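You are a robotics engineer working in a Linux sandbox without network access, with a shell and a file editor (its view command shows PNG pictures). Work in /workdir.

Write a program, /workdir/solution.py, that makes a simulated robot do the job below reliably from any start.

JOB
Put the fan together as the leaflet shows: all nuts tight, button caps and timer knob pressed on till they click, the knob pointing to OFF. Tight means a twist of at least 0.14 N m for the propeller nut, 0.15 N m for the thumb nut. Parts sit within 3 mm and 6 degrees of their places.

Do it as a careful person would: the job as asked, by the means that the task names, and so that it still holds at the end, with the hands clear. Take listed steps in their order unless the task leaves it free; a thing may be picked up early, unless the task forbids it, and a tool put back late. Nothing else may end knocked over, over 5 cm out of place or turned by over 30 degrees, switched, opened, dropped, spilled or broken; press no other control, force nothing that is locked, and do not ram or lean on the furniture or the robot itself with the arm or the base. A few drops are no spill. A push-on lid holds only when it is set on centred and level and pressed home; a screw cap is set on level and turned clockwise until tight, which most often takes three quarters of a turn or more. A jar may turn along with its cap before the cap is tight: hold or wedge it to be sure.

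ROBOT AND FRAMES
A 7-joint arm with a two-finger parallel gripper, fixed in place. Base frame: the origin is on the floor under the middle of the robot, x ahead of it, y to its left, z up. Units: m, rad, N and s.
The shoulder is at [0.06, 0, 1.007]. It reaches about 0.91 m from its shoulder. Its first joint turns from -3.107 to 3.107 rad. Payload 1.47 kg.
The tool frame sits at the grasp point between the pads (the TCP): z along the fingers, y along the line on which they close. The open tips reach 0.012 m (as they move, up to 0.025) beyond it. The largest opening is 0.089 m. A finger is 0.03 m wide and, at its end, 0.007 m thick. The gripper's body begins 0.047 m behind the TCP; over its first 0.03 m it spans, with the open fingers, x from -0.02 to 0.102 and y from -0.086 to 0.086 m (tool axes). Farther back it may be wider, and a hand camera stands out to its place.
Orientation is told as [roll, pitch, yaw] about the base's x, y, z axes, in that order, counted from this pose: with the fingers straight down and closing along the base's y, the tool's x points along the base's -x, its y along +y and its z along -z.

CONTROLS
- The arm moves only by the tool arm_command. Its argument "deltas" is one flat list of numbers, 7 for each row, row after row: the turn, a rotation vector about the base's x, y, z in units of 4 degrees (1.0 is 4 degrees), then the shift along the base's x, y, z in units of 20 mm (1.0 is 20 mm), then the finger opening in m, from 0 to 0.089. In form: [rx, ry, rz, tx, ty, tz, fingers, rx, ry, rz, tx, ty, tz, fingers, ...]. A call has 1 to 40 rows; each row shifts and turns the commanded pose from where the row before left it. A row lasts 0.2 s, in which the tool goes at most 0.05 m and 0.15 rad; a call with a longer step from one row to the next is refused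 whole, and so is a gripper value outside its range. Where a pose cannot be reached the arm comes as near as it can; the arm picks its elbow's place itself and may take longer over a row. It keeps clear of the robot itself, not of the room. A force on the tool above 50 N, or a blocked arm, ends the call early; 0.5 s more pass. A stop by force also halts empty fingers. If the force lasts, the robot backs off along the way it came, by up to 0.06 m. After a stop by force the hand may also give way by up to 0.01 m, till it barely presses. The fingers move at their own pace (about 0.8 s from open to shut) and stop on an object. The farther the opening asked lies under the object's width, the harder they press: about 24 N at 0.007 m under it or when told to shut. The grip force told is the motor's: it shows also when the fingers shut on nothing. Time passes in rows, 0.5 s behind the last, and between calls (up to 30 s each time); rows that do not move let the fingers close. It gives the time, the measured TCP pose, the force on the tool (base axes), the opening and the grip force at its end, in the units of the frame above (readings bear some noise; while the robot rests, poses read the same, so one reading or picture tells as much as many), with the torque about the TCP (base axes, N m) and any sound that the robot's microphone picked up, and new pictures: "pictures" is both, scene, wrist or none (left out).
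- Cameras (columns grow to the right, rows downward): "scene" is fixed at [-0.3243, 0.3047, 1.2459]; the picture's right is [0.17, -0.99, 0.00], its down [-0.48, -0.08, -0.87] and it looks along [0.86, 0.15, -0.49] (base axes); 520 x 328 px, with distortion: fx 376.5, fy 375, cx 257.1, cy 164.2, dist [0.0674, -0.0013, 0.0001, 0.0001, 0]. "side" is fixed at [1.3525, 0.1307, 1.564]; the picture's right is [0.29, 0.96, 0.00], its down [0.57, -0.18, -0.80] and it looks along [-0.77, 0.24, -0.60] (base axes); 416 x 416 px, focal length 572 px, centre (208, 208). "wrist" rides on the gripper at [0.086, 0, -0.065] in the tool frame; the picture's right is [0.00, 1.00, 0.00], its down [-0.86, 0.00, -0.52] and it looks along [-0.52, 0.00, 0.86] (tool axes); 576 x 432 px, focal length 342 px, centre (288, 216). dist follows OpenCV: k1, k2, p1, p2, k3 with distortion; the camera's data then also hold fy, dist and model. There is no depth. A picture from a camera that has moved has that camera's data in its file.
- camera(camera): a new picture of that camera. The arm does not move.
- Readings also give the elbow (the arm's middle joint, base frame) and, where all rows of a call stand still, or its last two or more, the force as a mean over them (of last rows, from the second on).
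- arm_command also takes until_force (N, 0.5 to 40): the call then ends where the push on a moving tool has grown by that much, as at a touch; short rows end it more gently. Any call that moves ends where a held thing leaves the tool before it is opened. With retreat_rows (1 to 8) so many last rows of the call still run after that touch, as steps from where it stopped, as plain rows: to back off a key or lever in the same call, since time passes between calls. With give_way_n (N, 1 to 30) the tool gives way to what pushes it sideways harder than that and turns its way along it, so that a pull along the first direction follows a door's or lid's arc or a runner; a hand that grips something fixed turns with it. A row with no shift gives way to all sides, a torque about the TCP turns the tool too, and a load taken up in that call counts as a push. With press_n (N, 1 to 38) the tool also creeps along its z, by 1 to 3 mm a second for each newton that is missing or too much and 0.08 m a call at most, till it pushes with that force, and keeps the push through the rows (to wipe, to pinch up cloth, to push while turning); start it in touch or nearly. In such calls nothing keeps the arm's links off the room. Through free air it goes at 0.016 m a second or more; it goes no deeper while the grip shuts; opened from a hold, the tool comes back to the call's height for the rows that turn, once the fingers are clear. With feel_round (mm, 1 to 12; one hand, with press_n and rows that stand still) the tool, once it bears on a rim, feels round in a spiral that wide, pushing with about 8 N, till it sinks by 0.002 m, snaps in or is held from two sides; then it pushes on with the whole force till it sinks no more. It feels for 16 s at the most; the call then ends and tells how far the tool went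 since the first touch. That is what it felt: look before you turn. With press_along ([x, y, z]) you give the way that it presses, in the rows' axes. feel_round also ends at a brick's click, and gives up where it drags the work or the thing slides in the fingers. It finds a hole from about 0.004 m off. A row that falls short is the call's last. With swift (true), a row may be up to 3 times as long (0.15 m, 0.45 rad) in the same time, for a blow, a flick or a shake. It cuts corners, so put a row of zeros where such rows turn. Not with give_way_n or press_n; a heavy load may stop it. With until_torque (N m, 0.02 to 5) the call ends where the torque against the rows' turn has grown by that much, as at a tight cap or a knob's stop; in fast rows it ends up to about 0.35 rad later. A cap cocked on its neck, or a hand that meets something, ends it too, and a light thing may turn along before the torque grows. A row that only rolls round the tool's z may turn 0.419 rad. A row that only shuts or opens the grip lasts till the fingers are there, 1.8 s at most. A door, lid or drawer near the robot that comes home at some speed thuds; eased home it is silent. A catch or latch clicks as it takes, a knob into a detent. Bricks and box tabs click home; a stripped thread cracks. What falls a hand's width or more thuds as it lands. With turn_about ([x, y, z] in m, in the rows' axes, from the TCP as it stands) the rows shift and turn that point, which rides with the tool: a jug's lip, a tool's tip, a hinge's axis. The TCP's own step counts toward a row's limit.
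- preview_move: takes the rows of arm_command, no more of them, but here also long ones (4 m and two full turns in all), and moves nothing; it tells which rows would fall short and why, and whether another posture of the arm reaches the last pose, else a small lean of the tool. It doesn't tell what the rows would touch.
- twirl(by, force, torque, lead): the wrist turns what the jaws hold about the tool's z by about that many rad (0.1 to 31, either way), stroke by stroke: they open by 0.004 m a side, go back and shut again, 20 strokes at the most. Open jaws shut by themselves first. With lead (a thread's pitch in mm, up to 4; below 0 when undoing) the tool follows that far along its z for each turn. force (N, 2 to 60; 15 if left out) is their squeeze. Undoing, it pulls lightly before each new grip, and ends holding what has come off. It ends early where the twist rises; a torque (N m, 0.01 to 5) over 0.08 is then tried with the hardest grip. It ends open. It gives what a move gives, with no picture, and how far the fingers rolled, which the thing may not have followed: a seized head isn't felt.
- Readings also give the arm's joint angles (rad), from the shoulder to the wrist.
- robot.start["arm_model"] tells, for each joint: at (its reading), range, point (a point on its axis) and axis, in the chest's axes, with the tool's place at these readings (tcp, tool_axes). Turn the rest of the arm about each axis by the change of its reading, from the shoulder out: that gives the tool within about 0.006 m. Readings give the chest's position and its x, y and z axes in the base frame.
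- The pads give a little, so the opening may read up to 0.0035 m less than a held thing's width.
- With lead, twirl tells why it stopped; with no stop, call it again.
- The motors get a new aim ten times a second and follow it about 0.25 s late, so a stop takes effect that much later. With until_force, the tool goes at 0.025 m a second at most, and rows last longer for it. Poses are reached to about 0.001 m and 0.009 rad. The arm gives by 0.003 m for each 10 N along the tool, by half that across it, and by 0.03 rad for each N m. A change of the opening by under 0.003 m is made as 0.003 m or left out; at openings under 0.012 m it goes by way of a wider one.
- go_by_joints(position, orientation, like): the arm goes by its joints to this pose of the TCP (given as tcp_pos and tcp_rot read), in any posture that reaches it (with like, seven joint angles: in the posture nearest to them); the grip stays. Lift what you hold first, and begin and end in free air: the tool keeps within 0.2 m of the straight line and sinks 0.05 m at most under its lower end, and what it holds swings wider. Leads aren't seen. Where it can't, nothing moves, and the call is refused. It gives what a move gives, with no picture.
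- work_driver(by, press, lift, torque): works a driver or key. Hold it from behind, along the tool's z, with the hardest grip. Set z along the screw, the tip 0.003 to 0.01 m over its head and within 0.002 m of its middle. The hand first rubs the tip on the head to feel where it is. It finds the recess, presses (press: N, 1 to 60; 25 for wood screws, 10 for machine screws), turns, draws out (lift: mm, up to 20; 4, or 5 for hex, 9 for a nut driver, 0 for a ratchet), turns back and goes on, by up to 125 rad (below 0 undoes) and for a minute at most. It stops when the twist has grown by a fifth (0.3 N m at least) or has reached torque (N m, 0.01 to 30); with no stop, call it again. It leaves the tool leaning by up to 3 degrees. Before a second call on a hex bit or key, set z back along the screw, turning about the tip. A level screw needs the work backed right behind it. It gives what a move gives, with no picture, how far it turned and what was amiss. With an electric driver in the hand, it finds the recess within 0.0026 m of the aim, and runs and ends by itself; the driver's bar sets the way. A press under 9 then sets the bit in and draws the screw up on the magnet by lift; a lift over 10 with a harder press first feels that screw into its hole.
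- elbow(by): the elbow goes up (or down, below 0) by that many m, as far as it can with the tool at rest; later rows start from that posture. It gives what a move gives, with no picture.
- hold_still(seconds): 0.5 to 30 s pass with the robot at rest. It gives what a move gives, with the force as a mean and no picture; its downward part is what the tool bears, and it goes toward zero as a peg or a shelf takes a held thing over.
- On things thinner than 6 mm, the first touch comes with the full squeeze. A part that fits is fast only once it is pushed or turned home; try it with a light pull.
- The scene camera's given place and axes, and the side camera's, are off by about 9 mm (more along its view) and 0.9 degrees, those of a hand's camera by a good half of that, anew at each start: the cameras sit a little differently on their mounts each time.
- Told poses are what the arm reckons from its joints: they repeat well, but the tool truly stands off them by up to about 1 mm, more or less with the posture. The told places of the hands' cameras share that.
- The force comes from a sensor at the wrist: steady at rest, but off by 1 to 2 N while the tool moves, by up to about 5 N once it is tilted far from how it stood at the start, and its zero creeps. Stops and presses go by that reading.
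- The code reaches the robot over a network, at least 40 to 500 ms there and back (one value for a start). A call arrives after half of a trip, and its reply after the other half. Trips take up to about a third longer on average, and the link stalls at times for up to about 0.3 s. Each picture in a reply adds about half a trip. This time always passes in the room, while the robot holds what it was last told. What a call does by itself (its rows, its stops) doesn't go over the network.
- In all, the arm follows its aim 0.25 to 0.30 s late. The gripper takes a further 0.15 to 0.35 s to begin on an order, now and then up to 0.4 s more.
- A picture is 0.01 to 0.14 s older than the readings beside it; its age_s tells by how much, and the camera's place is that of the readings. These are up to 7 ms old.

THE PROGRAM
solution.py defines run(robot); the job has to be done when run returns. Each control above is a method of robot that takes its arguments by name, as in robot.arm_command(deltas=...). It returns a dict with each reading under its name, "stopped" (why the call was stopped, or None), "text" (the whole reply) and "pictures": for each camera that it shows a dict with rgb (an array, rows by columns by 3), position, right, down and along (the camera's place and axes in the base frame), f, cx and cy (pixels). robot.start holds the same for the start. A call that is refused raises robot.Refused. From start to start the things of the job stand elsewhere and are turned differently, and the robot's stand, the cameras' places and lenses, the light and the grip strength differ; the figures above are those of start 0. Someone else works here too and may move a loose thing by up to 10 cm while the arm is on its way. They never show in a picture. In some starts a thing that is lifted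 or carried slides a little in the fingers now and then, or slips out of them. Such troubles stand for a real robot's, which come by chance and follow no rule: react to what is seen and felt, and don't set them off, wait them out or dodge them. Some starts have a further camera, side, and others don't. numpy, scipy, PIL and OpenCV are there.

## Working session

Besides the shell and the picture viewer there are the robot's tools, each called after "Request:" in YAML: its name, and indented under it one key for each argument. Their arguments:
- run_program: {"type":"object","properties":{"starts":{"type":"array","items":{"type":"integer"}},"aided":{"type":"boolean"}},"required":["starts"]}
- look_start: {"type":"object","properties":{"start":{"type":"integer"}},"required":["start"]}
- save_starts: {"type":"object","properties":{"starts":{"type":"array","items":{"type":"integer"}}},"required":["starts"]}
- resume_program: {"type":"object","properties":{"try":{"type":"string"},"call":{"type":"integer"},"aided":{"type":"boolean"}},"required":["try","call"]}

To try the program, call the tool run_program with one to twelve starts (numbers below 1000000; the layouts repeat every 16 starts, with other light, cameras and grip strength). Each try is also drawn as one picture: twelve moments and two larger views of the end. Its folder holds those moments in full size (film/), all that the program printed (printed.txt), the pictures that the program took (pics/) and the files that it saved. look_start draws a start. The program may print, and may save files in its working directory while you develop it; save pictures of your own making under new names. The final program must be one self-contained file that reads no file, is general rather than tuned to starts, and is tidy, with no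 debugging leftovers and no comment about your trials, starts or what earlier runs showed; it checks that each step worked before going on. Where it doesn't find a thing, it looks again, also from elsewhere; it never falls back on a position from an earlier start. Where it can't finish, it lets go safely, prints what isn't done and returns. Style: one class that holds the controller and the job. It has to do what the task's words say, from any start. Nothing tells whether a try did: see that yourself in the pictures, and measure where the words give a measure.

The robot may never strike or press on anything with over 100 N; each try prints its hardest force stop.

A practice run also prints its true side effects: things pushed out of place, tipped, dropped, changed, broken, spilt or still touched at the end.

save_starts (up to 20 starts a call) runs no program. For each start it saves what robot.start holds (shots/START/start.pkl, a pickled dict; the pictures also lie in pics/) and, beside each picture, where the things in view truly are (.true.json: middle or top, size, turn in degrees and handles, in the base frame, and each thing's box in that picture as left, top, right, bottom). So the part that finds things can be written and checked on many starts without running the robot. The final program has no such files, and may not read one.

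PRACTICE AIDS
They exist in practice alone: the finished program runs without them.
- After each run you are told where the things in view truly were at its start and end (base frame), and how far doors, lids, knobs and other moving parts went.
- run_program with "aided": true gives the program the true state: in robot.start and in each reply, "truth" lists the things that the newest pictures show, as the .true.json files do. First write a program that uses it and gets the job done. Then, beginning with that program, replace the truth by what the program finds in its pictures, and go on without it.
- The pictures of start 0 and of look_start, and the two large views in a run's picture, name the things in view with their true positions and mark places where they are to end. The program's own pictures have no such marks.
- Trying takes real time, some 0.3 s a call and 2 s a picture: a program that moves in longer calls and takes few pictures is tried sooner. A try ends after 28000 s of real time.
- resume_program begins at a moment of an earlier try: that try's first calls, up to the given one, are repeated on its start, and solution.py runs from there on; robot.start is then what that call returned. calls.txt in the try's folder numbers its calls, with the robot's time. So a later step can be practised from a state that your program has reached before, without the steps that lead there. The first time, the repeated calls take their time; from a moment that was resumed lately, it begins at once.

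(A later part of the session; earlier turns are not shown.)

```bash
cd /workdir; ls; ls runs | tail -20; cat runs/053_start209/log.txt | head -150
```

```text
__pycache__
dev
pics
runs
shots
solution.py
start0
tmp
050_start205
050_start206
050_start207
050_start208
050_start209
050_start210
050_start211
051_start207
053_start209
053_start210
053_start212
053_start213
053_start214
053_start215
053_start216
053_start217
053_start218
053_start219
053_start220
053_start221
>> find_housing [] t 0
  #1 picture
  #2 4.1 16  p [0.2285, 0.5823, 1.0156] r [0.0, 0.541, -1.855] F [0.1, 0.0, 0.2] T -0.02 op 0.0888 0.0 J [1.53, 0.09, -0.25, 2.01, 0.04, 0.5, -0.03]  
  #3 picture
<< find_housing  view 
  #4 9.0 14  p [0.2614, 0.669, 0.9583] r [0.004, 0.135, -0.413] F [0.1, 0.1, 0.2] T 0.0 op 0.0888 0.1 J [1.23, 1.07, -0.0, 0.43, 0.14, 1.63, -1.49]  out of reach, approached as far as the arm can: row 13 (row 13: the arm is stretched; short by 0.007 m and 0.122 rad)
  #5 9.9 2  p [0.2618, 0.6688, 0.9576] r [0.005, 0.135, -0.389] F [0.1, 0.0, 0.4] T 0.0 op 0.0888 0.2 J [1.23, 1.08, -0.0, 0.42, 0.13, 1.63, -1.52]  out of reach, approached as far as the arm can: row 1 (row 1: the arm is stretched; short by 0.006 m and 0.105 rad)
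  #6 10.8 2  p [0.2608, 0.6687, 0.9563] r [0.005, 0.119, -0.368] F [-0.3, 0.2, 0.0] T -0.01 op 0.0888 0.0 J [1.24, 1.11, -0.0, 0.36, 0.12, 1.66, -1.53]  out of reach, approached as far as the arm can: row 1 (row 1: the arm is stretched; short by 0.005 m and 0.07 rad)
  #7 picture
  #8 13.4 8  p [0.3816, 0.6445, 0.8871] r [0.004, 0.305, -1.209] F [-0.2, -0.1, 0.1] T -0.02 op 0.0888 0.0 J [1.08, 0.83, -0.06, 1.13, 0.33, 1.01, -1.04]  
  #9 picture
  #10 14.8 1  p [0.381, 0.6449, 0.9136] r [-0.005, 0.304, -1.211] F [0.0, 0.1, 0.3] T -0.01 op 0.0888 0.2 J [1.07, 0.82, -0.05, 1.07, 0.32, 1.09, -1.02]  
  #11 17.1 7  p [0.2986, 0.6294, 0.9298] r [-0.002, 0.543, -1.932] F [-0.2, 0.3, 0.3] T -0.04 op 0.0888 0.0 J [1.5, 0.43, -0.31, 1.83, 0.3, 0.37, -0.21]  
  #12 picture
  #13 19.9 9  p [0.3532, 0.6579, 0.8866] r [-0.002, 0.302, -2.812] F [-0.3, 0.0, 0.1] T -0.01 op 0.0888 0.0 J [1.56, 0.91, -0.59, 1.13, 0.26, 1.0, 0.76]  
  #14 picture
  #15 21.3 1  p [0.3524, 0.657, 0.9137] r [0.002, 0.3, -2.81] F [-0.1, 0.1, 0.0] T -0.01 op 0.0888 0.0 J [1.57, 0.89, -0.63, 1.09, 0.28, 1.07, 0.74]  
  #16 22.8 7  p [0.3392, 0.6622, 0.935] r [-0.002, 0.197, 3.1] F [-0.3, 0.2, 0.1] T -0.01 op 0.0888 0.0 J [1.37, 1.14, -0.59, 0.46, 0.35, 1.53, 1.16]  out of reach, approached as far as the arm can: row 4 (row 4: the arm is stretched; short by 0.007 m and 0.105 rad)
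  #17 23.8 4  p [0.3378, 0.6603, 0.9361] r [0.002, 0.19, 3.084] F [-0.1, 0.3, 0.2] T -0.01 op 0.0888 0.0 J [1.35, 1.16, -0.56, 0.41, 0.33, 1.56, 1.18]  out of reach, approached as far as the arm can: row 1 (row 1: the arm is stretched; short by 0.006 m and 0.105 rad)
  #18 24.9 4  p [0.3352, 0.6586, 0.9383] r [-0.007, 0.173, 3.032] F [-0.6, -0.4, 0.4] T 0.01 op 0.0888 0.1 J [1.32, 1.18, -0.56, 0.34, 0.35, 1.6, 1.24]  out of reach, approached as far as the arm can: row 1 (row 1: the arm is stretched; short by 0.004 m and 0.052 rad)
  #19 picture
<< calibrate  None [0.2854, 0.6648, 0.8058, -0.0038] mount [0.0033, 0.0011, 0.0046, -0.0007, -0.0004, -0.0105] 
>> survey [] t 24.9
  #20 27.4 2  p [0.3357, 0.6583, 0.9382] r [-0.007, 0.173, 3.03] F [0.0, 0.3, 0.1] T -0.01 op 0.0888 0.0 J [1.32, 1.18, -0.56, 0.34, 0.35, 1.61, 1.24]  
  #21 30.8 13  p [0.5496, 0.5832, 0.9606] r [0.002, 0.545, -2.277] F [-0.3, 0.5, 0.0] T -0.06 op 0.0888 0.1 J [0.92, 0.68, -0.07, 1.32, 0.06, 0.6, -0.02]  
  #22 picture
  #23 34.3 5  p [0.448, 0.4435, 0.9601] r [-0.005, 0.545, -2.292] F [0.0, 0.1, 0.0] T -0.02 op 0.0888 0.0 J [0.92, 0.11, -0.06, 2.16, 0.03, 0.33, -0.03]  
  #24 picture
  #25 38.5 7  p [0.2678, 0.4393, 0.96] r [0.003, 0.547, -2.007] F [-0.3, 0.1, 0.3] T -0.05 op 0.0888 0.1 J [1.04, -0.22, 0.09, 2.53, 0.06, 0.29, -0.05]  
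  #26 picture
  #27 42.9 7  p [0.1014, 0.4751, 0.9593] r [0.003, 0.541, -1.656] F [0.2, 0.0, 0.2] T -0.01 op 0.0888 0.1 J [1.3, -0.25, 0.19, 2.55, 0.13, 0.3, -0.09]  
  #28 picture
  #29 46.1 5  p [0.0934, 0.6463, 0.9602] r [-0.006, 0.536, -1.628] F [-0.4, 0.4, -0.1] T -0.04 op 0.0888 0.1 J [1.29, 0.3, 0.24, 1.91, -0.14, 0.41, 0.1]  
  #30 picture
<< survey  None [('grille', [0.5546, 0.6855], 1.0), ('white cap', [0.4689, 0.5557], 3.0), ('thumb nut', [0.5095, 0.4671], 2.6), ('propeller', [0.6361, 0.484], 1.0), ('knob', [0.3969, 0.5136], 1.8), ('thumb nut', [0.3546, 0.439], 1.3), ('blue cap', [0.1502, 0.5832], 1.8), ('thumb nut', [0.139, 0.6496], 2.6), ('spacer', [0.2624, 0.4565], 1.6), ('thumb nut', [0.1688, 0.5079], 2.3), ("lamp's smoke cap", [0.0906, 0.5905], 2.8), ('red cap', [0.2838, 0.536], 1.8), ("lamp's filler cap", [0.045, 0.5095], 2.5), ('propeller nut', [0.0933, 0.4811], 1.0), ("lamp's filler cap", [-0.1253, 0.5095], 0.7), ("lamp's filler cap", [-0.1152, 0.6939], 0.7), ("lamp's chimney", [0.0957, 0.7319], 1.0), ("lamp's filler cap", [-0.1063, 0.6562], 0.8)]
>> do_step ['spacer(0,0)'] t 46.1
<< plan_grasp  [1.1533, 0.0] 
  #31 50.4 8  p [0.2627, 0.4561, 0.9128] r [-0.002, 0.002, -1.983] F [0.0, 0.0, 0.1] T 0.0 op 0.0336 0.0 J [1.04, 0.15, 0.12, 2.02, -0.02, 0.97, 0.01]  
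  #32 picture
<< still_there [{'kind': 'spacer', 'pose': [0.2627, 0.4561, 0.7403, 0.0], 'score': 2.6228}] True  shares [0.32, 0.18, 0.38, 0.4, 0.95]
<< plan_grasp  [1.1525, 0.0] 
  #33 56.6 4 {'until_force': 4} p [0.2627, 0.4563, 0.8026] r [-0.001, 0.002, -1.992] F [-0.2, 0.1, 0.2] T 0.0 op 0.0336 0.2 J [1.11, 0.34, 0.04, 2.12, -0.02, 0.68, 0.02]  
<< descend  0.0002 
  #34 picture
<< seen_close [{'kind': 'spacer', 'pose': [0.2629, 0.4564, 0.7403, 0.0], 'score': 2.6228}] True  shares [0.18, 0.38, 0.4, 0.95, 0.9]
  #35 59.3 2 {'until_force': 4} p [0.263, 0.4564, 0.7673] r [-0.001, 0.002, -1.992] F [0.0, 0.1, 0.1] T 0.0 op 0.0336 0.1 J [1.11, 0.42, 0.04, 2.13, -0.03, 0.6, 0.02]  
<< descend  -0.0001 
  #36 61.0 2  p [0.263, 0.4563, 0.7675] r [-0.001, 0.002, -1.99] F [-0.1, 0.0, 0.5] T 0.0 op 0.0212 22.0 J [1.11, 0.42, 0.04, 2.13, -0.03, 0.6, 0.02]  
  #37 62.6 4  p [0.2627, 0.456, 0.9125] r [-0.001, 0.002, -1.992] F [0.0, 0.3, 0.1] T -0.02 op 0.0212 21.7 J [1.08, 0.15, 0.08, 2.02, -0.01, 0.97, 0.01]  
<< pick  None {'kind': 'spacer', 'offset': [0.0, 0.0, -0.0272], 'lean': 0.0, 'turn': -1.1525}
  #38 64.7 6  p [0.2853, 0.6651, 0.9125] r [0.003, 0.004, -1.897] F [-0.2, 0.0, 0.2] T 0.0 op 0.0212 21.3 J [1.22, 1.02, 0.07, 0.65, -0.06, 1.47, 0.02]  
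  #39 picture
<< measure_load  None {'kind': 'spacer', 'offset': [0.0004, -0.0005, -0.0271], 'lean': -0.0132, 'turn': -1.1525} foot [0.286, 0.6654, 0.8854] yaw 5.3  shares [0.75, 0.15, 0.24, 0.17, 0.75]
<< track_housing  True [0.286, 0.6647, 0.8058, -0.0051] mount   shares [0.24, 0.17, 0.75, 0.97, 0.97]
  #40 69.7 9 {'until_force': 4} p [0.2857, 0.6652, 0.8588] r [0.0, -0.012, -2.698] F [0.1, 0.5, 0.1] T 0.0 op 0.0212 21.5 J [1.25, 1.02, -0.02, 0.79, 0.03, 1.33, 0.79]  
<< descend  -0.0001 
  #41 73.5 3 {'until_force': 4} p [0.2858, 0.6652, 0.7955] r [0.0, -0.012, -2.698] F [0.1, 0.1, 0.5] T 0.0 op 0.0212 20.8 J [1.25, 1.07, -0.02, 0.89, 0.02, 1.19, 0.79] STOP stopped in row 3: the force on the tool changed by as much a 
<< descend  0.0016 
  #42 75.3 2  p [0.286, 0.665, 0.7957] r [0.0, -0.021, -2.698] F [0.0, 0.3, -0.1] T 0.0 op 0.0344 0.0 J [1.24, 1.08, -0.01, 0.87, 0.03, 1.21, 0.78]  
>> inspect ['spacer(0,0)'] t 75.3
  #43 77.4 3  p [0.2863, 0.6648, 0.9093] r [0.0, -0.019, -2.698] F [0.0, 0.3, 0.0] T 0.0 op 0.0344 0.1 J [1.24, 1.09, -0.01, 0.54, 0.02, 1.53, 0.79]  
  #44 80.9 9  p [0.3588, 0.5976, 0.896] r [0.002, 0.536, -1.903] F [-0.1, 0.3, 0.1] T -0.04 op 0.0344 0.0 J [0.9, 0.46, 0.22, 1.87, -0.03, 0.29, -0.15]  
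  #45 picture
<< track_housing  True [0.286, 0.6651, 0.8058, -0.0038] mount   shares [0.75, 0.97, 0.97, 0.98, 0.98]
<< height_on_place  -0.0365  shares [0.98, 0.79, 0.8, 0.81, 0.31]
<< inspect  [-0.0365, True] 
<< do_step  None 
>> do_step ['propeller(0,0)'] t 80.9
<< plan_grasp  [0.6987, 0.2] 
  #46 82.3 1  p [0.3585, 0.597, 0.9136] r [0.0, 0.534, -1.903] F [0.6, -0.1, 0.2] T 0.03 op 0.0344 0.1 J [0.89, 0.43, 0.22, 1.86, -0.02, 0.33, -0.15]  
  #47 84.8 8  p [0.6368, 0.4846, 0.9245] r [0.0, 0.201, -2.44] F [-0.1, 0.1, 0.0] T -0.01 op 0.0476 0.0 J [0.69, 1.06, 0.02, 0.59, -0.01, 1.28, 0.0]  
  #48 picture
<< still_there [{'kind': 'propeller', 'pose': [0.6364, 0.4845, 0.7403, -0.0], 'score': 1.8889}] True  shares [0.79, 0.8, 0.81, 0.31, 0.89]
<< plan_grasp  [0.6989, 0.28] 
  #49 86.6 2  p [0.6375, 0.4851, 0.9273] r [-0.001, 0.281, -2.44] F [0.3, 0.4, -0.2] T -0.01 op 0.0472 0.0 J [0.69, 0.9, 0.02, 0.92, -0.01, 1.05, 0.0]  
  #50 91.9 4 {'until_force': 4} p [0.6376, 0.4857, 0.8169] r [-0.001, 0.283, -2.44] F [0.0, 0.1, 0.2] T -0.01 op 0.0472 0.1 J [0.69, 0.99, 0.02, 1.07, -0.02, 0.8, 0.0]  
<< descend  0.0007 
  #51 picture
<< seen_close [{'kind': 'propeller', 'pose': [0.6366, 0.4845, 0.7403, -0.0], 'score': 1.8889}] True  shares [0.8, 0.81, 0.31, 0.89, 0.88]
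  #52 94.5 2 {'until_force': 4} p [0.6378, 0.4851, 0.7805] r [-0.002, 0.281, -2.449] F [-0.1, 0.4, 0.1] T -0.02 op 0.0472 0.1 J [0.69, 1.04, 0.02, 1.07, -0.02, 0.74, 0.02]  
<< descend  -0.0007 
  #53 96.2 2  p [0.6378, 0.4852, 0.7809] r [-0.002, 0.283, -2.449] F [-0.1, 0.6, 0.3] T -0.03 op 0.0356 22.1 J [0.69, 1.04, 0.02, 1.07, -0.02, 0.74, 0.02]  
  #54 97.9 4  p [0.6375, 0.4849, 0.9256] r [-0.002, 0.281, -2.449] F [-0.1, 0.0, 0.4] T -0.01 op 0.0356 22.9 J [0.68, 0.9, 0.03, 0.92, -0.02, 1.04, 0.01]  
<< pick  None {'kind': 'propeller', 'offset': [-0.0126, 0.0, -0.0386], 'lean': 0.28, 'turn': -0.6989}
  #55 100.7 10  p [0.2866, 0.666, 0.9255] r [-0.003, 0.276, -1.908] F [0.3, 0.5, -0.7] T 0.0 op 0.0356 21.8 J [1.13, 0.65, 0.17, 1.34, -0.13, 0.88, 0.08]  
  #56 picture
<< measure_load  None {'kind': 'propeller', 'offset': [-0.0127, -0.0007, -0.0388], 'lean': 0.2808, 'turn': -0.6989} foot [0.2866, 0.6643, 0.8847] yaw 30.6  shares [0.96, 0.18, 0.19, 0.09, 0.19]
<< track_housing  True [0.286, 0.6644, 0.8058, -0.0031] mount   shares [0.19, 0.09, 0.19, 1.0, 1.0]
  #57 104.2 3 {'until_force': 4} p [0.2859, 0.666, 0.8733] r [0.004, 0.283, -1.891] F [0.3, 0.3, -0.4] T 0.0 op 0.0356 22.8 J [1.12, 0.7, 0.16, 1.42, -0.15, 0.75, 0.08]  
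<< descend  0.0007 
  #58 107.7 3 {'until_force': 4} p [0.2857, 0.6665, 0.819] r [-0.003, 0.278, -1.901] F [0.4, 0.5, 0.6] T 0.0 op 0.0356 22.3 J [1.13, 0.78, 0.15, 1.44, -0.16, 0.65, 0.09] STOP stopped in row 3: the force on the tool changed by as much a 
<< descend  0.0014 
  #59 109.2 2  p [0.2857, 0.6665, 0.8189] r [-0.003, 0.278, -1.901] F [0.2, 0.2, 0.2] T 0.0 op 0.0476 0.1 J [1.13, 0.78, 0.15, 1.44, -0.16, 0.65, 0.09]  
>> inspect ['propeller(0,0)'] t 109.2
  #60 110.7 3  p [0.286, 0.6662, 0.9139] r [-0.004, 0.283, -1.901] F [0.1, 0.2, 0.5] T -0.01 op 0.0476 0.1 J [1.12, 0.66, 0.18, 1.36, -0.14, 0.84, 0.08]  
  #61 112.3 4  p [0.3578, 0.5968, 0.8958] r [-0.005, 0.548, -1.901] F [0.0, 0.2, 0.3] T -0.02 op 0.0476 0.0 J [0.86, 0.46, 0.26, 1.89, -0.05, 0.27, -0.14]  
  #62 picture
<< track_housing  True [0.2859, 0.6652, 0.8058, -0.0037] mount   shares [0.19, 1.0, 1.0, 0.96, 0.96]
<< height_on_place  -0.0265  shares [0.96, 0.79, 0.78, 0.78, 0.1]
<< inspect  [-0.0265, True] 
<< do_step  None 
>> do_step ['propeller nut(0,0)'] t 112.3
<< plan_grasp  [1.7015, 0.0] 
  #63 113.9 1  p [0.3583, 0.5964, 0.9136] r [0.003, 0.552, -1.897] F [0.1, 0.1, 0.1] T -0.01 op 0.0476 0.0 J [0.85, 0.43, 0.26, 1.88, -0.05, 0.3, -0.14]  
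  #64 116.2 8  p [0.0939, 0.4808, 0.9145] r [0.004, 0.002, -1.442] F [0.0, 0.4, 0.3] T -0.01 op 0.0396 0.2 J [1.01, 0.11, 0.5, 2.08, -0.07, 0.96, -0.15]  
  #65 picture
<< still_there [{'kind': 'propeller nut', 'pose': [0.0937, 0.4814, 0.7403, -0.0], 'score': 1.9375}] True  shares [0.18, 0.17, 0.14, 0.14, 0.81]
<< plan_grasp  [1.2007, 0.0] 
  #66 119.4 5  p [0.094, 0.482, 0.9132] r [0.001, 0.0, -1.941] F [0.0, 0.2, 0.1] T -0.01 op 0.0396 0.1 J [1.04, 0.12, 0.48, 2.08, -0.07, 0.96, 0.35]  
  #67 124.7 4 {'until_force': 4} p [0.0933, 0.4815, 0.8029] r [0.002, 0.0, -1.939] F [0.2, -0.2, -0.4] T 0.0 op 0.0396 0.0 J [1.07, 0.32, 0.44, 2.18, -0.22, 0.68, 0.46]  
<< descend  -0.0012 
  #68 picture
<< seen_close [{'kind': 'propeller nut', 'pose': [0.094, 0.4814, 0.7403, -0.0], 'score': 1.9375}] True  shares [0.17, 0.14, 0.14, 0.81, 0.69]
  #69 127.3 2 {'until_force': 4} p [0.0945, 0.4816, 0.7694] r [-0.003, -0.005, -1.939] F [-0.1, 0.2, -0.1] T -0.01 op 0.0396 0.0 J [1.13, 0.4, 0.37, 2.18, -0.24, 0.6, 0.47]  
<< descend  0.0003 
  #70 129.1 2  p [0.0945, 0.4816, 0.7694] r [-0.003, -0.005, -1.939] F [0.0, 0.3, -0.2] T -0.01 op 0.0276 23.1 J [1.13, 0.4, 0.37, 2.18, -0.24, 0.6, 0.47]  
  #71 130.8 4  p [0.0946, 0.4819, 0.9157] r [-0.003, -0.005, -1.939] F [-0.2, 0.0, -0.2] T 0.0 op 0.0276 22.9 J [1.05, 0.11, 0.46, 2.07, -0.05, 0.97, 0.34]  
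<< pick  None {'kind': 'propeller nut', 'offset': [-0.0002, 0.0, -0.0291], 'lean': 0.0, 'turn': -1.2007}
  #72 135.5 20  p [0.2864, 0.666, 0.9149] r [-0.005, -0.007, 0.502] F [0.1, 0.1, -0.3] T 0.0 op 0.0268 16.4 J [1.08, 1.1, 0.58, 0.57, -0.52, 1.55, -2.26]  
  #73 picture
<< measure_load  None {'kind': 'propeller nut', 'offset': [0.0004, -0.001, -0.0296], 'lean': -0.0099, 'turn': -1.2007} foot [0.2858, 0.6667, 0.8853] yaw 140.0  shares [0.92, 0.45, 0.45, 0.26, 0.9]
<< track_housing  True [0.2854, 0.665, 0.8058, -0.006] mount   shares [0.45, 0.26, 0.9, 0.87, 0.87]
  #74 143.7 26 {'until_force': 4} p [0.2848, 0.6659, 0.8611] r [0.002, -0.007, -2.595] F [-0.1, 0.2, -0.1] T -0.01 op 0.0268 16.9 J [1.16, 1.03, 0.2, 0.78, -0.17, 1.34, 0.76]  
<< descend  -0.0003 
  #75 146.1 2 {'until_force': 4} p [0.2849, 0.6655, 0.8354] r [-0.002, -0.009, -2.595] F [-0.1, -0.6, 0.6] T -0.02 op 0.0268 17.4 J [1.15, 1.04, 0.2, 0.85, -0.17, 1.28, 0.76] STOP stopped in row 2: the force on the tool changed by as much a 
<< descend  0.001 
>> start_thread ['propeller nut(0,0)'] t 146.1
  #76 149.6 14 {'press_n': 4} p [0.2846, 0.665, 0.8349] r [0.005, -0.009, 1.981] F [-1.4, -2.9, 3.1] T 0.02 op 0.0268 17.0 J [1.28, 1.01, -0.07, 0.88, 0.08, 1.24, 2.37]  
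  #77 150.5 1  p [0.2845, 0.6649, 0.8348] r [0.002, -0.009, 1.981] F [-1.5, -1.7, 2.7] T -0.02 op 0.0268 17.2 J [1.28, 1.01, -0.07, 0.9, 0.07, 1.23, 2.38]  
  #78 151.4 1  p [0.2846, 0.6649, 0.8348] r [0.002, -0.011, 1.981] F [-1.6, -1.6, 3.2] T -0.02 op 0.0268 16.7 J [1.28, 1.01, -0.07, 0.9, 0.07, 1.23, 2.38]  
  #79 152.4 1  p [0.2846, 0.6649, 0.8348] r [0.003, -0.011, 1.981] F [-2.4, -1.2, 1.6] T 0.0 op 0.0268 16.2 J [1.28, 1.01, -0.07, 0.9, 0.07, 1.24, 2.38]  
  #80 153.3 1  p [0.2846, 0.6649, 0.8348] r [0.003, -0.009, 1.981] F [-2.2, 0.0, -1.2] T 0.0 op 0.0268 15.8 J [1.28, 1.01, -0.07, 0.9, 0.07, 1.24, 2.37]  
  #81 154.2 1  p [0.2846, 0.6649, 0.8348] r [0.0, -0.009, 1.981] F [-2.8, -0.5, -2.1] T -0.01 op 0.0268 16.9 J [1.28, 1.0, -0.07, 0.9, 0.07, 1.23, 2.38]  
<< holds_fast  False 
!! start_thread the thread of the propeller nut did not catch
  #82 155.7 2  p [0.2858, 0.6656, 0.9123] r [-0.003, -0.009, 1.981] F [0.1, 0.2, -0.1] T -0.01 op 0.0196 0.1 J [1.27, 1.01, -0.08, 0.68, 0.07, 1.45, 2.38] STOP stopped in row 2: the held thing left the tool; the commande 
  #83 160.6 20  p [0.0928, 0.4813, 0.9135] r [0.0, -0.009, -1.939] F [-0.3, 0.0, -0.1] T 0.0 op 0.0196 0.1 J [1.15, 0.11, 0.36, 2.07, -0.04, 0.97, 0.33]  
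  #84 167.5 5 {'until_force': 4} p [0.0925, 0.481, 0.7668] r [0.002, -0.01, -1.939] F [-0.2, -0.1, 0.2] T -0.01 op 0.0196 0.0 J [1.19, 0.4, 0.31, 2.18, -0.21, 0.6, 0.45]  
<< descend  -0.0011 
  #85 169.0 2  p [0.0926, 0.4811, 0.7671] r [0.0, -0.01, -1.941] F [-0.3, 0.0, 0.2] T -0.01 op 0.0396 0.0 J [1.19, 0.4, 0.31, 2.18, -0.21, 0.6, 0.45]  
>> inspect ['propeller nut(0,0)'] t 169.0
  #86 170.6 4  p [0.0926, 0.4809, 0.9086] r [0.0, -0.009, -1.941] F [0.1, 0.2, -0.3] T 0.0 op 0.0396 0.0 J [1.12, 0.12, 0.39, 2.08, -0.05, 0.96, 0.34]  
  #87 173.3 10  p [0.3582, 0.598, 0.9003] r [-0.004, 0.541, -1.902] F [-0.2, 0.1, 0.1] T -0.03 op 0.0396 0.1 J [0.87, 0.46, 0.25, 1.87, -0.04, 0.29, -0.14]  
  #88 picture
<< track_housing  False [0.2854, 0.665, 0.8058, -0.006] mount   shares [0.9, 0.87, 0.87, 0.19, 0.21]
>> check_housing [] t 173.3
  #89 174.6 1  p [0.3574, 0.5988, 0.9145] r [0.003, 0.548, -1.899] F [0.0, 0.4, -0.2] T -0.02 op 0.0396 0.1 J [0.87, 0.43, 0.24, 1.87, -0.05, 0.31, -0.13]  
  #90 175.9 3  p [0.3001, 0.6283, 0.9259] r [0.0, 0.546, -1.935] F [0.1, 0.1, 0.0] T -0.01 op 0.0396 0.1 J [1.06, 0.42, 0.15, 1.84, -0.15, 0.34, 0.1]  
  #91 picture
<< track_housing  False [0.2854, 0.665, 0.8058, -0.006] mount   shares [0.87, 0.19, 0.21, 0.3, 0.29]
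```

```bash
cd /workdir; sed -n 1,420p dev/sol.py
```

```text
"""Puts the fan together in the leaflet's order.

Everything is located with the hand camera, by fitting outlines of known size to the edges in its
pictures. The hand's orientation is a heading (the way its camera stands out from the fingers) and
a lean (finger tips towards the camera's side). Hand axes: x to the camera, z up the fingers.
A part's "foot" is the middle of its underside. Units: m, rad, N.
"""

from collections import namedtuple

import cv2
import numpy as np
from scipy.optimize import least_squares
from scipy.spatial.transform import Rotation

# Looks: radius and height of the round face, its bore, lower rims (radius, height), colour, and the share of the
# outline that must be seen. Then the room taken up.
Shape = namedtuple("Shape", "radius top bore rims colour proof girth height")
SHAPES = {
    "spacer": Shape(0.0110, 0.0100, 0.0045, [(0.0110, 0)], "dark", 0.6, 0.011, 0.010),
    "propeller": Shape(0.0180, 0.0200, 0.0044, [], "orange", 0.75, 0.068, 0.020),
    "propeller nut": Shape(0.0134, 0.0120, 0, [(0.0140, 0.0004)], "plain", 0.75, 0.014, 0.016),
    "grille": Shape(0.0198, 0.0280, 0, [], "plain", 0.6, 0.020, 0.035),
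    "thumb nut": Shape(0.0121, 0.0220, 0.0029, [(0.0121, 0.0118), (0.0070, 0)], "dark", 0.57, 0.013, 0.022),
    "blue cap": Shape(0.0095, 0.0133, 0, [(0.0095, 0)], "blue", 0.7, 0.010, 0.015),
    "white cap": Shape(0.0095, 0.0133, 0, [(0.0095, 0)], "plain", 0.75, 0.010, 0.015),
    "red cap": Shape(0.0095, 0.0133, 0, [(0.0095, 0)], "red", 0.7, 0.010, 0.015),
    "knob": Shape(0.0163, 0.0170, 0, [(0.0163, 0.0003)], "dark", 0.6, 0.017, 0.018),
    "lamp's smoke cap": Shape(0.0208, 0.0140, 0, [], "plain", 0.6, 0.022, 0.028),
    "lamp's filler cap": Shape(0.0126, 0.0140, 0, [], "brass", 0.6, 0.014, 0.017),
    "lamp's chimney": Shape(0.0290, 0.0400, 0, [], "plain", 0.6, 0.034, 0.127),
}
# Ranges of (red - blue) and (green - the mean of red and blue), as shares of the brightness.
COLOURS = {
    "plain": ((-0.35, 0.45), (-0.12, 0.25)),
    "dark": ((-0.35, 0.45), (-0.12, 0.25)),
    "blue": ((-3.0, -0.5), (-0.5, 0.1)),
    "red": ((0.6, 3.0), (-1.5, -0.3)),
    "orange": ((0.35, 3.0), (-0.28, 0.13)),
    "brass": ((0.6, 3.0), (0.13, 0.5)),
}
# Handling: width in the fingers, how far over its foot the finger tips stay, the foot's height over the
# housing's top when just set on and when home, and the thread's pitch.
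Fitting = namedtuple("Fitting", "width tips on home pitch")
CAP = Fitting(0.019, 0.005, 0.005, 0.004, 0)
FITTINGS = {
    "spacer": Fitting(0.022, 0.0022, -0.037, -0.037, 0),
    "propeller": Fitting(0.036, 0.0135, -0.027, -0.027, 0),
    "propeller nut": Fitting(0.028, 0.004, 0.001, -0.007, 0.00125),
    "grille": Fitting(0.040, 0.016, 0.0, 0.0, 0),
    "thumb nut": Fitting(0.024, 0.011, 0.010, 0.005, 0.0008),
    "blue cap": CAP,
    "white cap": CAP,
    "red cap": CAP,
    "knob": Fitting(0.033, 0.005, 0.005, 0.004, 0),
}
# The leaflet's steps, with places in the housing's frame: origin on the shaft, x towards the panel.
Step = namedtuple("Step", "kind x y")
STEPS = [Step(kind, 0, 0) for kind in ("spacer", "propeller", "propeller nut", "grille")]
STEPS += [Step("thumb nut", x * 0.071, y * 0.071) for x, y in ((-1, -1), (1, 1), (1, -1), (-1, 1))]
STEPS += [Step("blue cap", 0.116, -0.068), Step("white cap", 0.116, -0.033), Step("red cap", 0.116, 0.002),
          Step("knob", 0.116, 0.052)]
# How a loose part rests: the evidence for it, the share of its outline that fits, and its pose.
Rest = namedtuple("Rest", "evidence share tilt turn x y")
SOCKET = 0.004
TIP_FROM, TIP_TO = -0.3, 1.0
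OFF = np.pi / 2
HOUSING_HEIGHT = 0.0655
TABLE_HEIGHT = 0.74
TRAVEL_HEIGHT = 0.145
TIGHT = 0.20
ROUNDS = 6
SLANT = 0.22

CAMERA = np.array([0.086, 0, 0.065])
CAMERA_AXES = np.array([[0, -1, 0], [-0.8556, 0, 0.5176], [-0.5176, 0, -0.8556]]).T
CAMERA_TILT = 0.544
FINGER_ROOM = 0.012
LEANS = (0.0, 0.1, 0.15, 0.2, 0.28, 0.36, 0.44, 0.52, 0.6, 0.68, 0.76, 0.84)
SWINGS = np.arange(-24, 25) * 0.1
UP = np.array([0.0, 0.0, 1.0])


class FanAssembler:
    """The controller and the job. A step that fails raises RuntimeError and is then tried afresh."""

    def __init__(self, robot):
        self.robot = robot
        self.now = robot.start
        self.shoulder = np.add(self.now["chest position"], self.now["arm_model"]["point"][1])
        self.grip = 0.089
        self.sync()
        self.mount = np.zeros(6)
        self.table = TABLE_HEIGHT
        self.housing = None
        self.things = []
        self.done = []
        self.load = None
        self.fast = False
        self.blocked = []
        self.searched = []
        self.surveys = 0

    # ------------------------------------------------------------------ the hand

    @staticmethod
    def wrap(angle, period=2 * np.pi):
        return (angle + period / 2) % period - period / 2

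    @staticmethod
    def hand_axes(heading, lean):
        return Rotation.from_euler("ZY", (heading, -lean)).as_matrix()

    @staticmethod
    def tip_length(opening):
        return np.sqrt(0.055 ** 2 - ((opening - 0.018) / 2) ** 2) - 0.030

    def finger_points(self, opening):
        profile = ((0, 0), (0.007, 0), (0.013, 0.01), (0.013, 0.04), (0.025, 0.05), (0.038, 0.061))
        return np.array([(x, opening / 2 + y, z - self.tip_length(opening))
                         for x in (-0.015, 0, 0.015) for y, z in profile])

    def hand_points(self, opening):
        """Points on the underside of fingers, knuckles, body, camera and wrist."""
        body = [(x, y, 0.047) for x in (-0.02, 0.03) for y in (0, 0.026, 0.052)]
        body += [(x, opening / 2 + 0.05, 0.047) for x in (-0.015, 0.015)]
        body += [(x, 0.015, 0.063) for x in (0.05, 0.08, 0.11)]
        body += [(-0.055, 0, 0.083), (-0.055, 0.018, 0.083), (-0.04, 0.035, 0.12), (0, 0.05, 0.12)]
        side = np.vstack([self.finger_points(opening), body])
        return np.vstack([side, side * [1, -1, 1]])

    def foot_in_hand(self, kind, lean):
        """Where a part's foot lies when it is gripped as planned. A leaning hand grips by its low corner."""
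        fitting = FITTINGS[kind]
        back = min(0.03 * lean, 0.012) if kind == "propeller" else min(0.02 * lean, 0.008)
        depth = fitting.tips + (0.015 - back) * np.sin(lean)
        return np.array([-back, 0, -self.tip_length(fitting.width)]) - depth * self.hand_axes(0, lean)[2]

    def outward(self, point):
        return np.arctan2(point[1] - self.shoulder[1], point[0] - self.shoulder[0])

    def spare_reach(self, tcp, axes):
        wrist = (tcp - self.shoulder) @ axes + 0.247 * UP
        return 0.649 - np.hypot(wrist[2], np.hypot(wrist[0], wrist[1]) - 0.076)

    # -------------------------------------------------------------------- moving

    def measured(self):
        turn = Rotation.from_euler("xyz", self.now["tcp_rot"]).as_matrix()
        return np.array(self.now["tcp_pos"], float), turn * [-1, -1, 1]

    def sync(self):
        """Takes the measured pose as the one from which the next rows start."""
        self.tcp, self.axes = self.measured()
        rough = self.outward(self.tcp) - self.now["joint angles"][6]
        self.heading = rough + self.wrap(np.arctan2(self.axes[1, 0], self.axes[0, 0]) - rough)
        self.lean = np.arcsin(self.axes[2, 0])

    def where(self, offset):
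        tcp, axes = self.measured()
        return tcp + axes @ offset

    def pause(self, count=1, grip=None):
        self.grip = self.grip if grip is None else grip
        return [[0] * 6 + [self.grip]] * count

    def path(self, offset, point, heading=None, lean=None):
        """Rows that take the hand's point at offset straight to point, while heading and lean change evenly."""
        start = np.r_[self.tcp + self.axes @ offset, self.heading, self.lean]
        end = np.r_[point, self.heading if heading is None else heading, self.lean if lean is None else lean]
        way, angle = np.linalg.norm((end - start)[:3]), np.linalg.norm((end - start)[3:])
        rolls = way + np.abs(offset[:2]).sum() + abs(end[4]) + np.abs(self.axes[:2, 2]).sum() < 1e-6
        count = max(1, angle / (0.41 if rolls else 0.13), (way + angle * np.linalg.norm(offset)) / 0.047)
        rows = []
        for pose in np.linspace(start, end, int(np.ceil(count)) + 1)[1:]:
            axes = self.hand_axes(*pose[3:])
            tcp = pose[:3] - axes @ offset
            turn = Rotation.from_matrix(axes @ self.axes.T).as_rotvec()
            rows.append([*turn / np.radians(4), *(tcp - self.tcp) / 0.02, self.grip])
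            self.tcp, self.axes = tcp, axes
        self.heading, self.lean = end[3:]
        return rows

    def send(self, rows, **options):
        """Runs the rows and tells whether they were stopped."""
        for first in range(0, len(rows), 40):
            self.now = self.robot.arm_command(deltas=np.ravel(rows[first:first + 40]).astype(float).tolist(), **options)
            self.fast |= "snap" in self.now["text"]
            if self.now["stopped"] or "out of reach" in self.now["text"] or "press_n" in options:
                self.sync()
                break
        return bool(self.now["stopped"])

        self.send(self.pause(2, opening))

    def rise(self):
        """Straight up, till the fingers and their load pass over everything on the table."""
        lowest = self.load["offset"] if self.load else np.array([-0.015, 0, -0.025])
        point = self.tcp + self.axes @ lowest
        if point[2] < self.table + TRAVEL_HEIGHT - 0.012:
            self.send(self.path(lowest, np.r_[point[:2], self.table + TRAVEL_HEIGHT]))

    def unwind_shoulder(self):
        """The elbow creeps round the shoulder from move to move. This turns it back before joint 1 is at its end."""
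        self.sync()
        self.send(self.path(np.zeros(3), self.tcp + 0.06 * UP))
        outward, joints = self.outward(self.tcp), self.now["joint angles"]
        like = [outward - 0.8, 0.2, 0.8, joints[3], 0.2, joints[5], outward - self.heading]
        try:
            self.now = self.robot.go_by_joints(position=self.now["tcp_pos"], orientation=self.now["tcp_rot"],
                                               like=np.array(like).tolist())
        except self.robot.Refused as refusal:
            print(refusal)

    def travel(self, offset, point, heading, lean):
        self.rise()
        for attempt in range(3):
            if self.send(self.path(offset, point, heading, lean) + self.pause()):
                raise RuntimeError(self.now["stopped"])
            if attempt < 2 and abs(self.now["joint angles"][0]) > 2.4:
                self.unwind_shoulder()
            elif np.linalg.norm(self.measured()[0] + self.hand_axes(heading, lean) @ offset - point) < 0.005:
                break
            self.sync()

    def hover(self, offset, point, heading, lean):
        self.travel(offset, np.r_[point[:2], self.table + TRAVEL_HEIGHT], heading, lean)

    def descend(self, offset, point, heading=None, lean=None):
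        """Lines up over point and goes down to it, or to the first touch. Gives the height left over."""
        over = np.r_[point[:2], (self.tcp + self.axes @ offset)[2]]
        self.send(self.path(offset, over, heading, lean) + self.path(offset, point), until_force=4)
        return self.where(offset)[2] - point[2]

    def press(self, force, slant=0.0, **options):
        """Presses down. The arm gives outwards under load; a slant towards the robot makes up for that."""
        way = -UP - slant * self.hand_axes(self.outward(self.tcp), 0)[:, 0]
        self.send(self.pause(12), press_n=force, press_along=way.tolist(), **options)

    # ------------------------------------------------------------------ outlines

    @staticmethod
    def circle(x, y, z, radius, count):
        """An outline has a row for each point: its place and its tangent."""
        angles = (np.arange(count) + 0.5) * 2 * np.pi / count
        c, s, one = np.cos(angles), np.sin(angles), np.ones(count)
        return np.c_[x + radius * c, y + radius * s, z * one, -s, c, 0 * one]

    @staticmethod
    def line(start, end, z, count):
        start, end = np.r_[start, z], np.r_[end, z]
        points = start + np.linspace(0.03, 0.97, count)[:, None] * (end - start)
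        return np.c_[points, np.tile((end - start) / np.linalg.norm(end - start), (count, 1))]

    @staticmethod
    def placed(outline, pose):
        c, s = np.cos(pose[3]), np.sin(pose[3])
        turn = np.array([[c, s, 0], [-s, c, 0], [0, 0, 1]])
        return np.c_[outline[:, :3] @ turn + pose[:3], outline[:, 3:] @ turn]

    def housing_outline(self):
        corners = [(0.090, -0.085), (0.142, -0.085), (0.142, 0.085), (0.090, 0.085)]
        pieces = [self.line(corners[i - 1], corners[i], 0.0006, 14 if i % 2 else 40) for i in range(4)]
        pieces += [self.circle(0.116 + 0.0215 * np.cos(a), 0.052 + 0.0215 * np.sin(a), 0.0006, 0.0015, 6)
                   for a in np.arange(8) * np.pi / 4]
        pieces += [self.line((-0.075, y), (0.085, y), 0, 24) for y in (-0.09, 0.09)]
        pieces.append(self.line((-0.09, -0.075), (-0.09, 0.075), 0, 24))
        covered = any(step.kind == "grille" for step in self.done)
        return np.vstack(pieces + [self.grille_outline() if covered else self.circle(0, 0, 0, 0.0737, 72)])

    def grille_outline(self):
        side = np.vstack([self.line((-0.07, 0.085), (0.07, 0.085), 0.004, 20),
                          self.circle(0.071, 0.071, 0.004, 0.0035, 12)])
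        return np.vstack([self.placed(side, (0, 0, 0, k * np.pi / 2)) for k in range(4)]
                         + [self.circle(0, 0, 0.028, 0.0198, 32)])

    def part_outline(self, kind, view, pose, close):
        """A part's edges about its foot. From afar only its face shows, or of a dark part only its silhouette."""
        if kind == "grille":
            return self.grille_outline()
        shape = SHAPES[kind]
        eye = (view["origin"] - pose[:3]) @ self.hand_axes(pose[3], 0)
        face = self.circle(0, 0, shape.top, shape.radius, 48)
        if shape.colour == "dark" and not close:
            face = face[face[:, :2] @ eye[:2] < shape.radius ** 2]
        pieces = [face] + ([self.circle(0, 0, shape.top, shape.bore, 24)] if shape.bore else [])
        above = [(shape.radius, shape.top)]
        for radius, height in shape.rims if close or shape.colour == "dark" else []:
            rim = self.circle(0, 0, height, radius, 48)
            for girth, level in above:
                crossing = rim[:, :3] + (eye - rim[:, :3]) * (level - height) / (eye[2] - height)
                rim = rim[np.linalg.norm(crossing[:, :2], axis=1) > girth]
            pieces.append(rim)
            above.append((radius, height))
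        return np.vstack(pieces)

    # ------------------------------------------------------------------ pictures

    def look(self):
        self.sync()
        return self.make_view(self.robot.camera(camera="wrist")["pictures"]["wrist"], self.now["opening"])

    def look_at(self, point, heading, lean, distance):
        self.travel(CAMERA + distance * CAMERA_AXES[:, 2], point, heading, lean)
        return self.look()

    def make_view(self, picture, opening):
        image = cv2.GaussianBlur(picture["rgb"].astype(np.float32), (0, 0), 0.7)
        view = dict(image=image, f=picture["f"], middle=np.array([picture["cx"], picture["cy"]]),
                    grain=max(np.median(np.linalg.norm(image[:, 1:] - image[:, :-1], axis=2)), 0.5),
                    origin=np.array(picture["position"], float), free=np.zeros(image.shape[:2], np.uint8),
                    axes=np.array([picture["right"], picture["down"], picture["along"]], float).T)
        view["free"][3:-3, 3:-3] = 1
        finger = np.vstack([self.finger_points(opening - 0.005), [(0.015, opening / 2 - 0.0025, 0.04)]])
        for side in (-1, 1):
            points = (finger * [1.05, side, 1.04] - CAMERA) @ CAMERA_AXES @ view["axes"].T + view["origin"]
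            self.hide(view, self.project(view, points))
        return view

    @staticmethod
    def hide(view, pixels):
        cv2.fillConvexPoly(view["free"], cv2.convexHull(np.clip(pixels, -2e4, 2e4).astype(np.int32)), 0)

    def camera_pose(self, view, mount=None):
        mount = self.mount if mount is None else mount
        return view["origin"] + view["axes"] @ mount[:3], view["axes"] @ cv2.Rodrigues(mount[3:])[0]

    def project(self, view, points, mount=None):
        origin, axes = self.camera_pose(view, mount)
        local = (points - origin) @ axes
        return local[..., :2] / np.maximum(local[..., 2:], 1e-3) * view["f"] + view["middle"]

    @staticmethod
    def sample(image, pixels):
        pixels = np.clip(pixels, -10, 4000).astype(np.float32)
        if pixels.ndim == 2:
            return cv2.remap(image, pixels[None], None, cv2.INTER_LINEAR)[0]
        return cv2.remap(image, pixels, None, cv2.INTER_LINEAR)

    def edge_map(self, view, centre, half, step, sharp=False):
        """Edge directions (as doubled angles) on the level plane round centre, as if seen from above.
        With sharp, smooth shading does not count."""
        ticks = np.arange(-round(half / step), round(half / step) + 1) * step
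        grid = np.dstack([*np.meshgrid(ticks, ticks), np.zeros((len(ticks),) * 2)]) + centre
        pixels = self.project(view, grid)
        shrink = step * view["f"] / np.linalg.norm(view["origin"] - centre)
        image = self.sample(cv2.GaussianBlur(view["image"], (0, 0), 0.5 * shrink) if shrink > 1.3 else view["image"], pixels)
        gx, gy = (cv2.Sobel(image, cv2.CV_32F, *order, scale=1 / 8) for order in ((1, 0), (0, 1)))
        xx, yy, xy = (gx * gx).sum(2), (gy * gy).sum(2), (gx * gy).sum(2)
        weight = self.sample(view["free"], pixels) / (xx + yy + np.float32(1.5 * view["grain"]) ** 2)
        if sharp:
            weight *= 1 - cv2.morphologyEx(xx + yy, cv2.MORPH_OPEN, np.ones((5, 5))) / (xx + yy + 1e-6)
        return dict(grid=grid, step=step, cos=(xx - yy) * weight, sin=2 * xy * weight)

    @staticmethod
    def match(edge_map, outline):
        """How well the edges follow the outline, for every place of its origin (1 is perfect)."""
        cells = np.round(outline[:, :2] / edge_map["step"]).astype(int)
        half = np.abs(cells).max()
        tx, ty = outline[:, 3], outline[:, 4]
        total = 0
        for name, value in (("cos", ty * ty - tx * tx), ("sin", -2 * tx * ty)):
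            kernel = np.zeros((2 * half + 1,) * 2, np.float32)
            np.add.at(kernel, (cells[:, 1] + half, cells[:, 0] + half), value)
            total = total + cv2.filter2D(edge_map[name], -1, kernel, borderType=cv2.BORDER_CONSTANT)
        return total / len(outline)

    def search(self, view, outline, pose, span, turns=(0.0,), step=0.002):
        """The best pose of a mostly flat outline within span of the given pose."""
        level = np.median(outline[:, 2])
        outline = outline[np.abs(outline[:, 2] - level) < 0.005]
        size = np.linalg.norm(outline[:, :2], axis=1).max()
        edge_map = self.edge_map(view, pose[:3] + level * UP, span + size + 3 * step, step)
        near = np.linalg.norm(edge_map["grid"][..., :2] - pose[:2], axis=2) <= span
        scores = np.array([self.match(edge_map, self.placed(outline, (0, 0, 0, pose[3] + turn))) * near for turn in turns])
        turn, *cell = np.unravel_index(scores.argmax(), scores.shape)
        return np.r_[edge_map["grid"][tuple(cell)][:2], pose[2], pose[3] + turns[turn]]

    def edges(self, view, outline, reach):
        """The strongest edge within reach pixels of each outline point: place, normal, found, in sight."""
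        pixels = self.project(view, outline[:, :3])
        along = self.project(view, outline[:, :3] + 1e-4 * outline[:, 3:]) - pixels
        along /= np.linalg.norm(along, axis=1, keepdims=True) + 1e-9
        normal = along[:, ::-1] * [1, -1]
        offsets = np.arange(-reach - 1, reach + 1.01, 0.25)
        across = pixels[:, None] + offsets[None, :, None] * normal[:, None]
        profile = sum(self.sample(view["image"], across + k * along[:, None]) for k in (-1, 0, 1)) / 3
        slope = np.linalg.norm(profile[:, 4:] - profile[:, :-4], axis=2)
        peak, height, index = slope.argmax(1), slope.max(1), np.arange(slope.shape[1])
        weight = np.maximum(slope - 0.6 * height[:, None], 0) * (np.abs(index - peak[:, None]) < 6)
        shift = weight @ offsets[2:-2] / (weight.sum(1) + 1e-9)
        seen = self.sample(view["free"], pixels) > 0
        found = seen & (peak > 1) & (peak < len(index) - 2) & (height > 1.5 * view["grain"])
        return pixels + shift[:, None] * normal, normal, found, seen

    def fit(self, view, model, values, leeway, reaches=(4, 2.5, 2), least=0.7):
        """Moves model(values) onto the picture's edges. Gives the values and the share of the outline that fits,
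        out of what is in sight but out of no less than the share least of the whole."""
        start = values = np.array(values, float)
        leeway = np.array(leeway, float)
        for reach in reaches:
            target, normal, found, seen = self.edges(view, model(values), reach)

            def misses(v):
                return ((self.project(view, model(v)[:, :3]) - target) * normal).sum(1)

            miss = misses(values)
            slopes = np.array([(misses(values + 0.01 * d) - miss) * 100 for d in np.diag(leeway)]).T
            for _ in range(4):
                weight = found / (1 + (miss / (0.2 * reach)) ** 2)
                change = np.linalg.solve(slopes.T * weight @ slopes + np.eye(len(values)),
                                         slopes.T @ (weight * miss) + (values - start) / leeway)
                values, miss = values - change * leeway, miss - slopes @ change
        pixel = np.linalg.norm(model(values)[:, :3] - view["origin"], axis=1) / view["f"]
        good = found & (np.abs(miss) < np.maximum(0.8, 0.0004 / pixel))
        return values, good.sum() / max(seen.sum(), least * len(seen))

    def fit_pose(self, view, outline, pose, leeway, **options):
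        return self.fit(view, lambda values: self.placed(outline, values), pose, leeway, **options)
```

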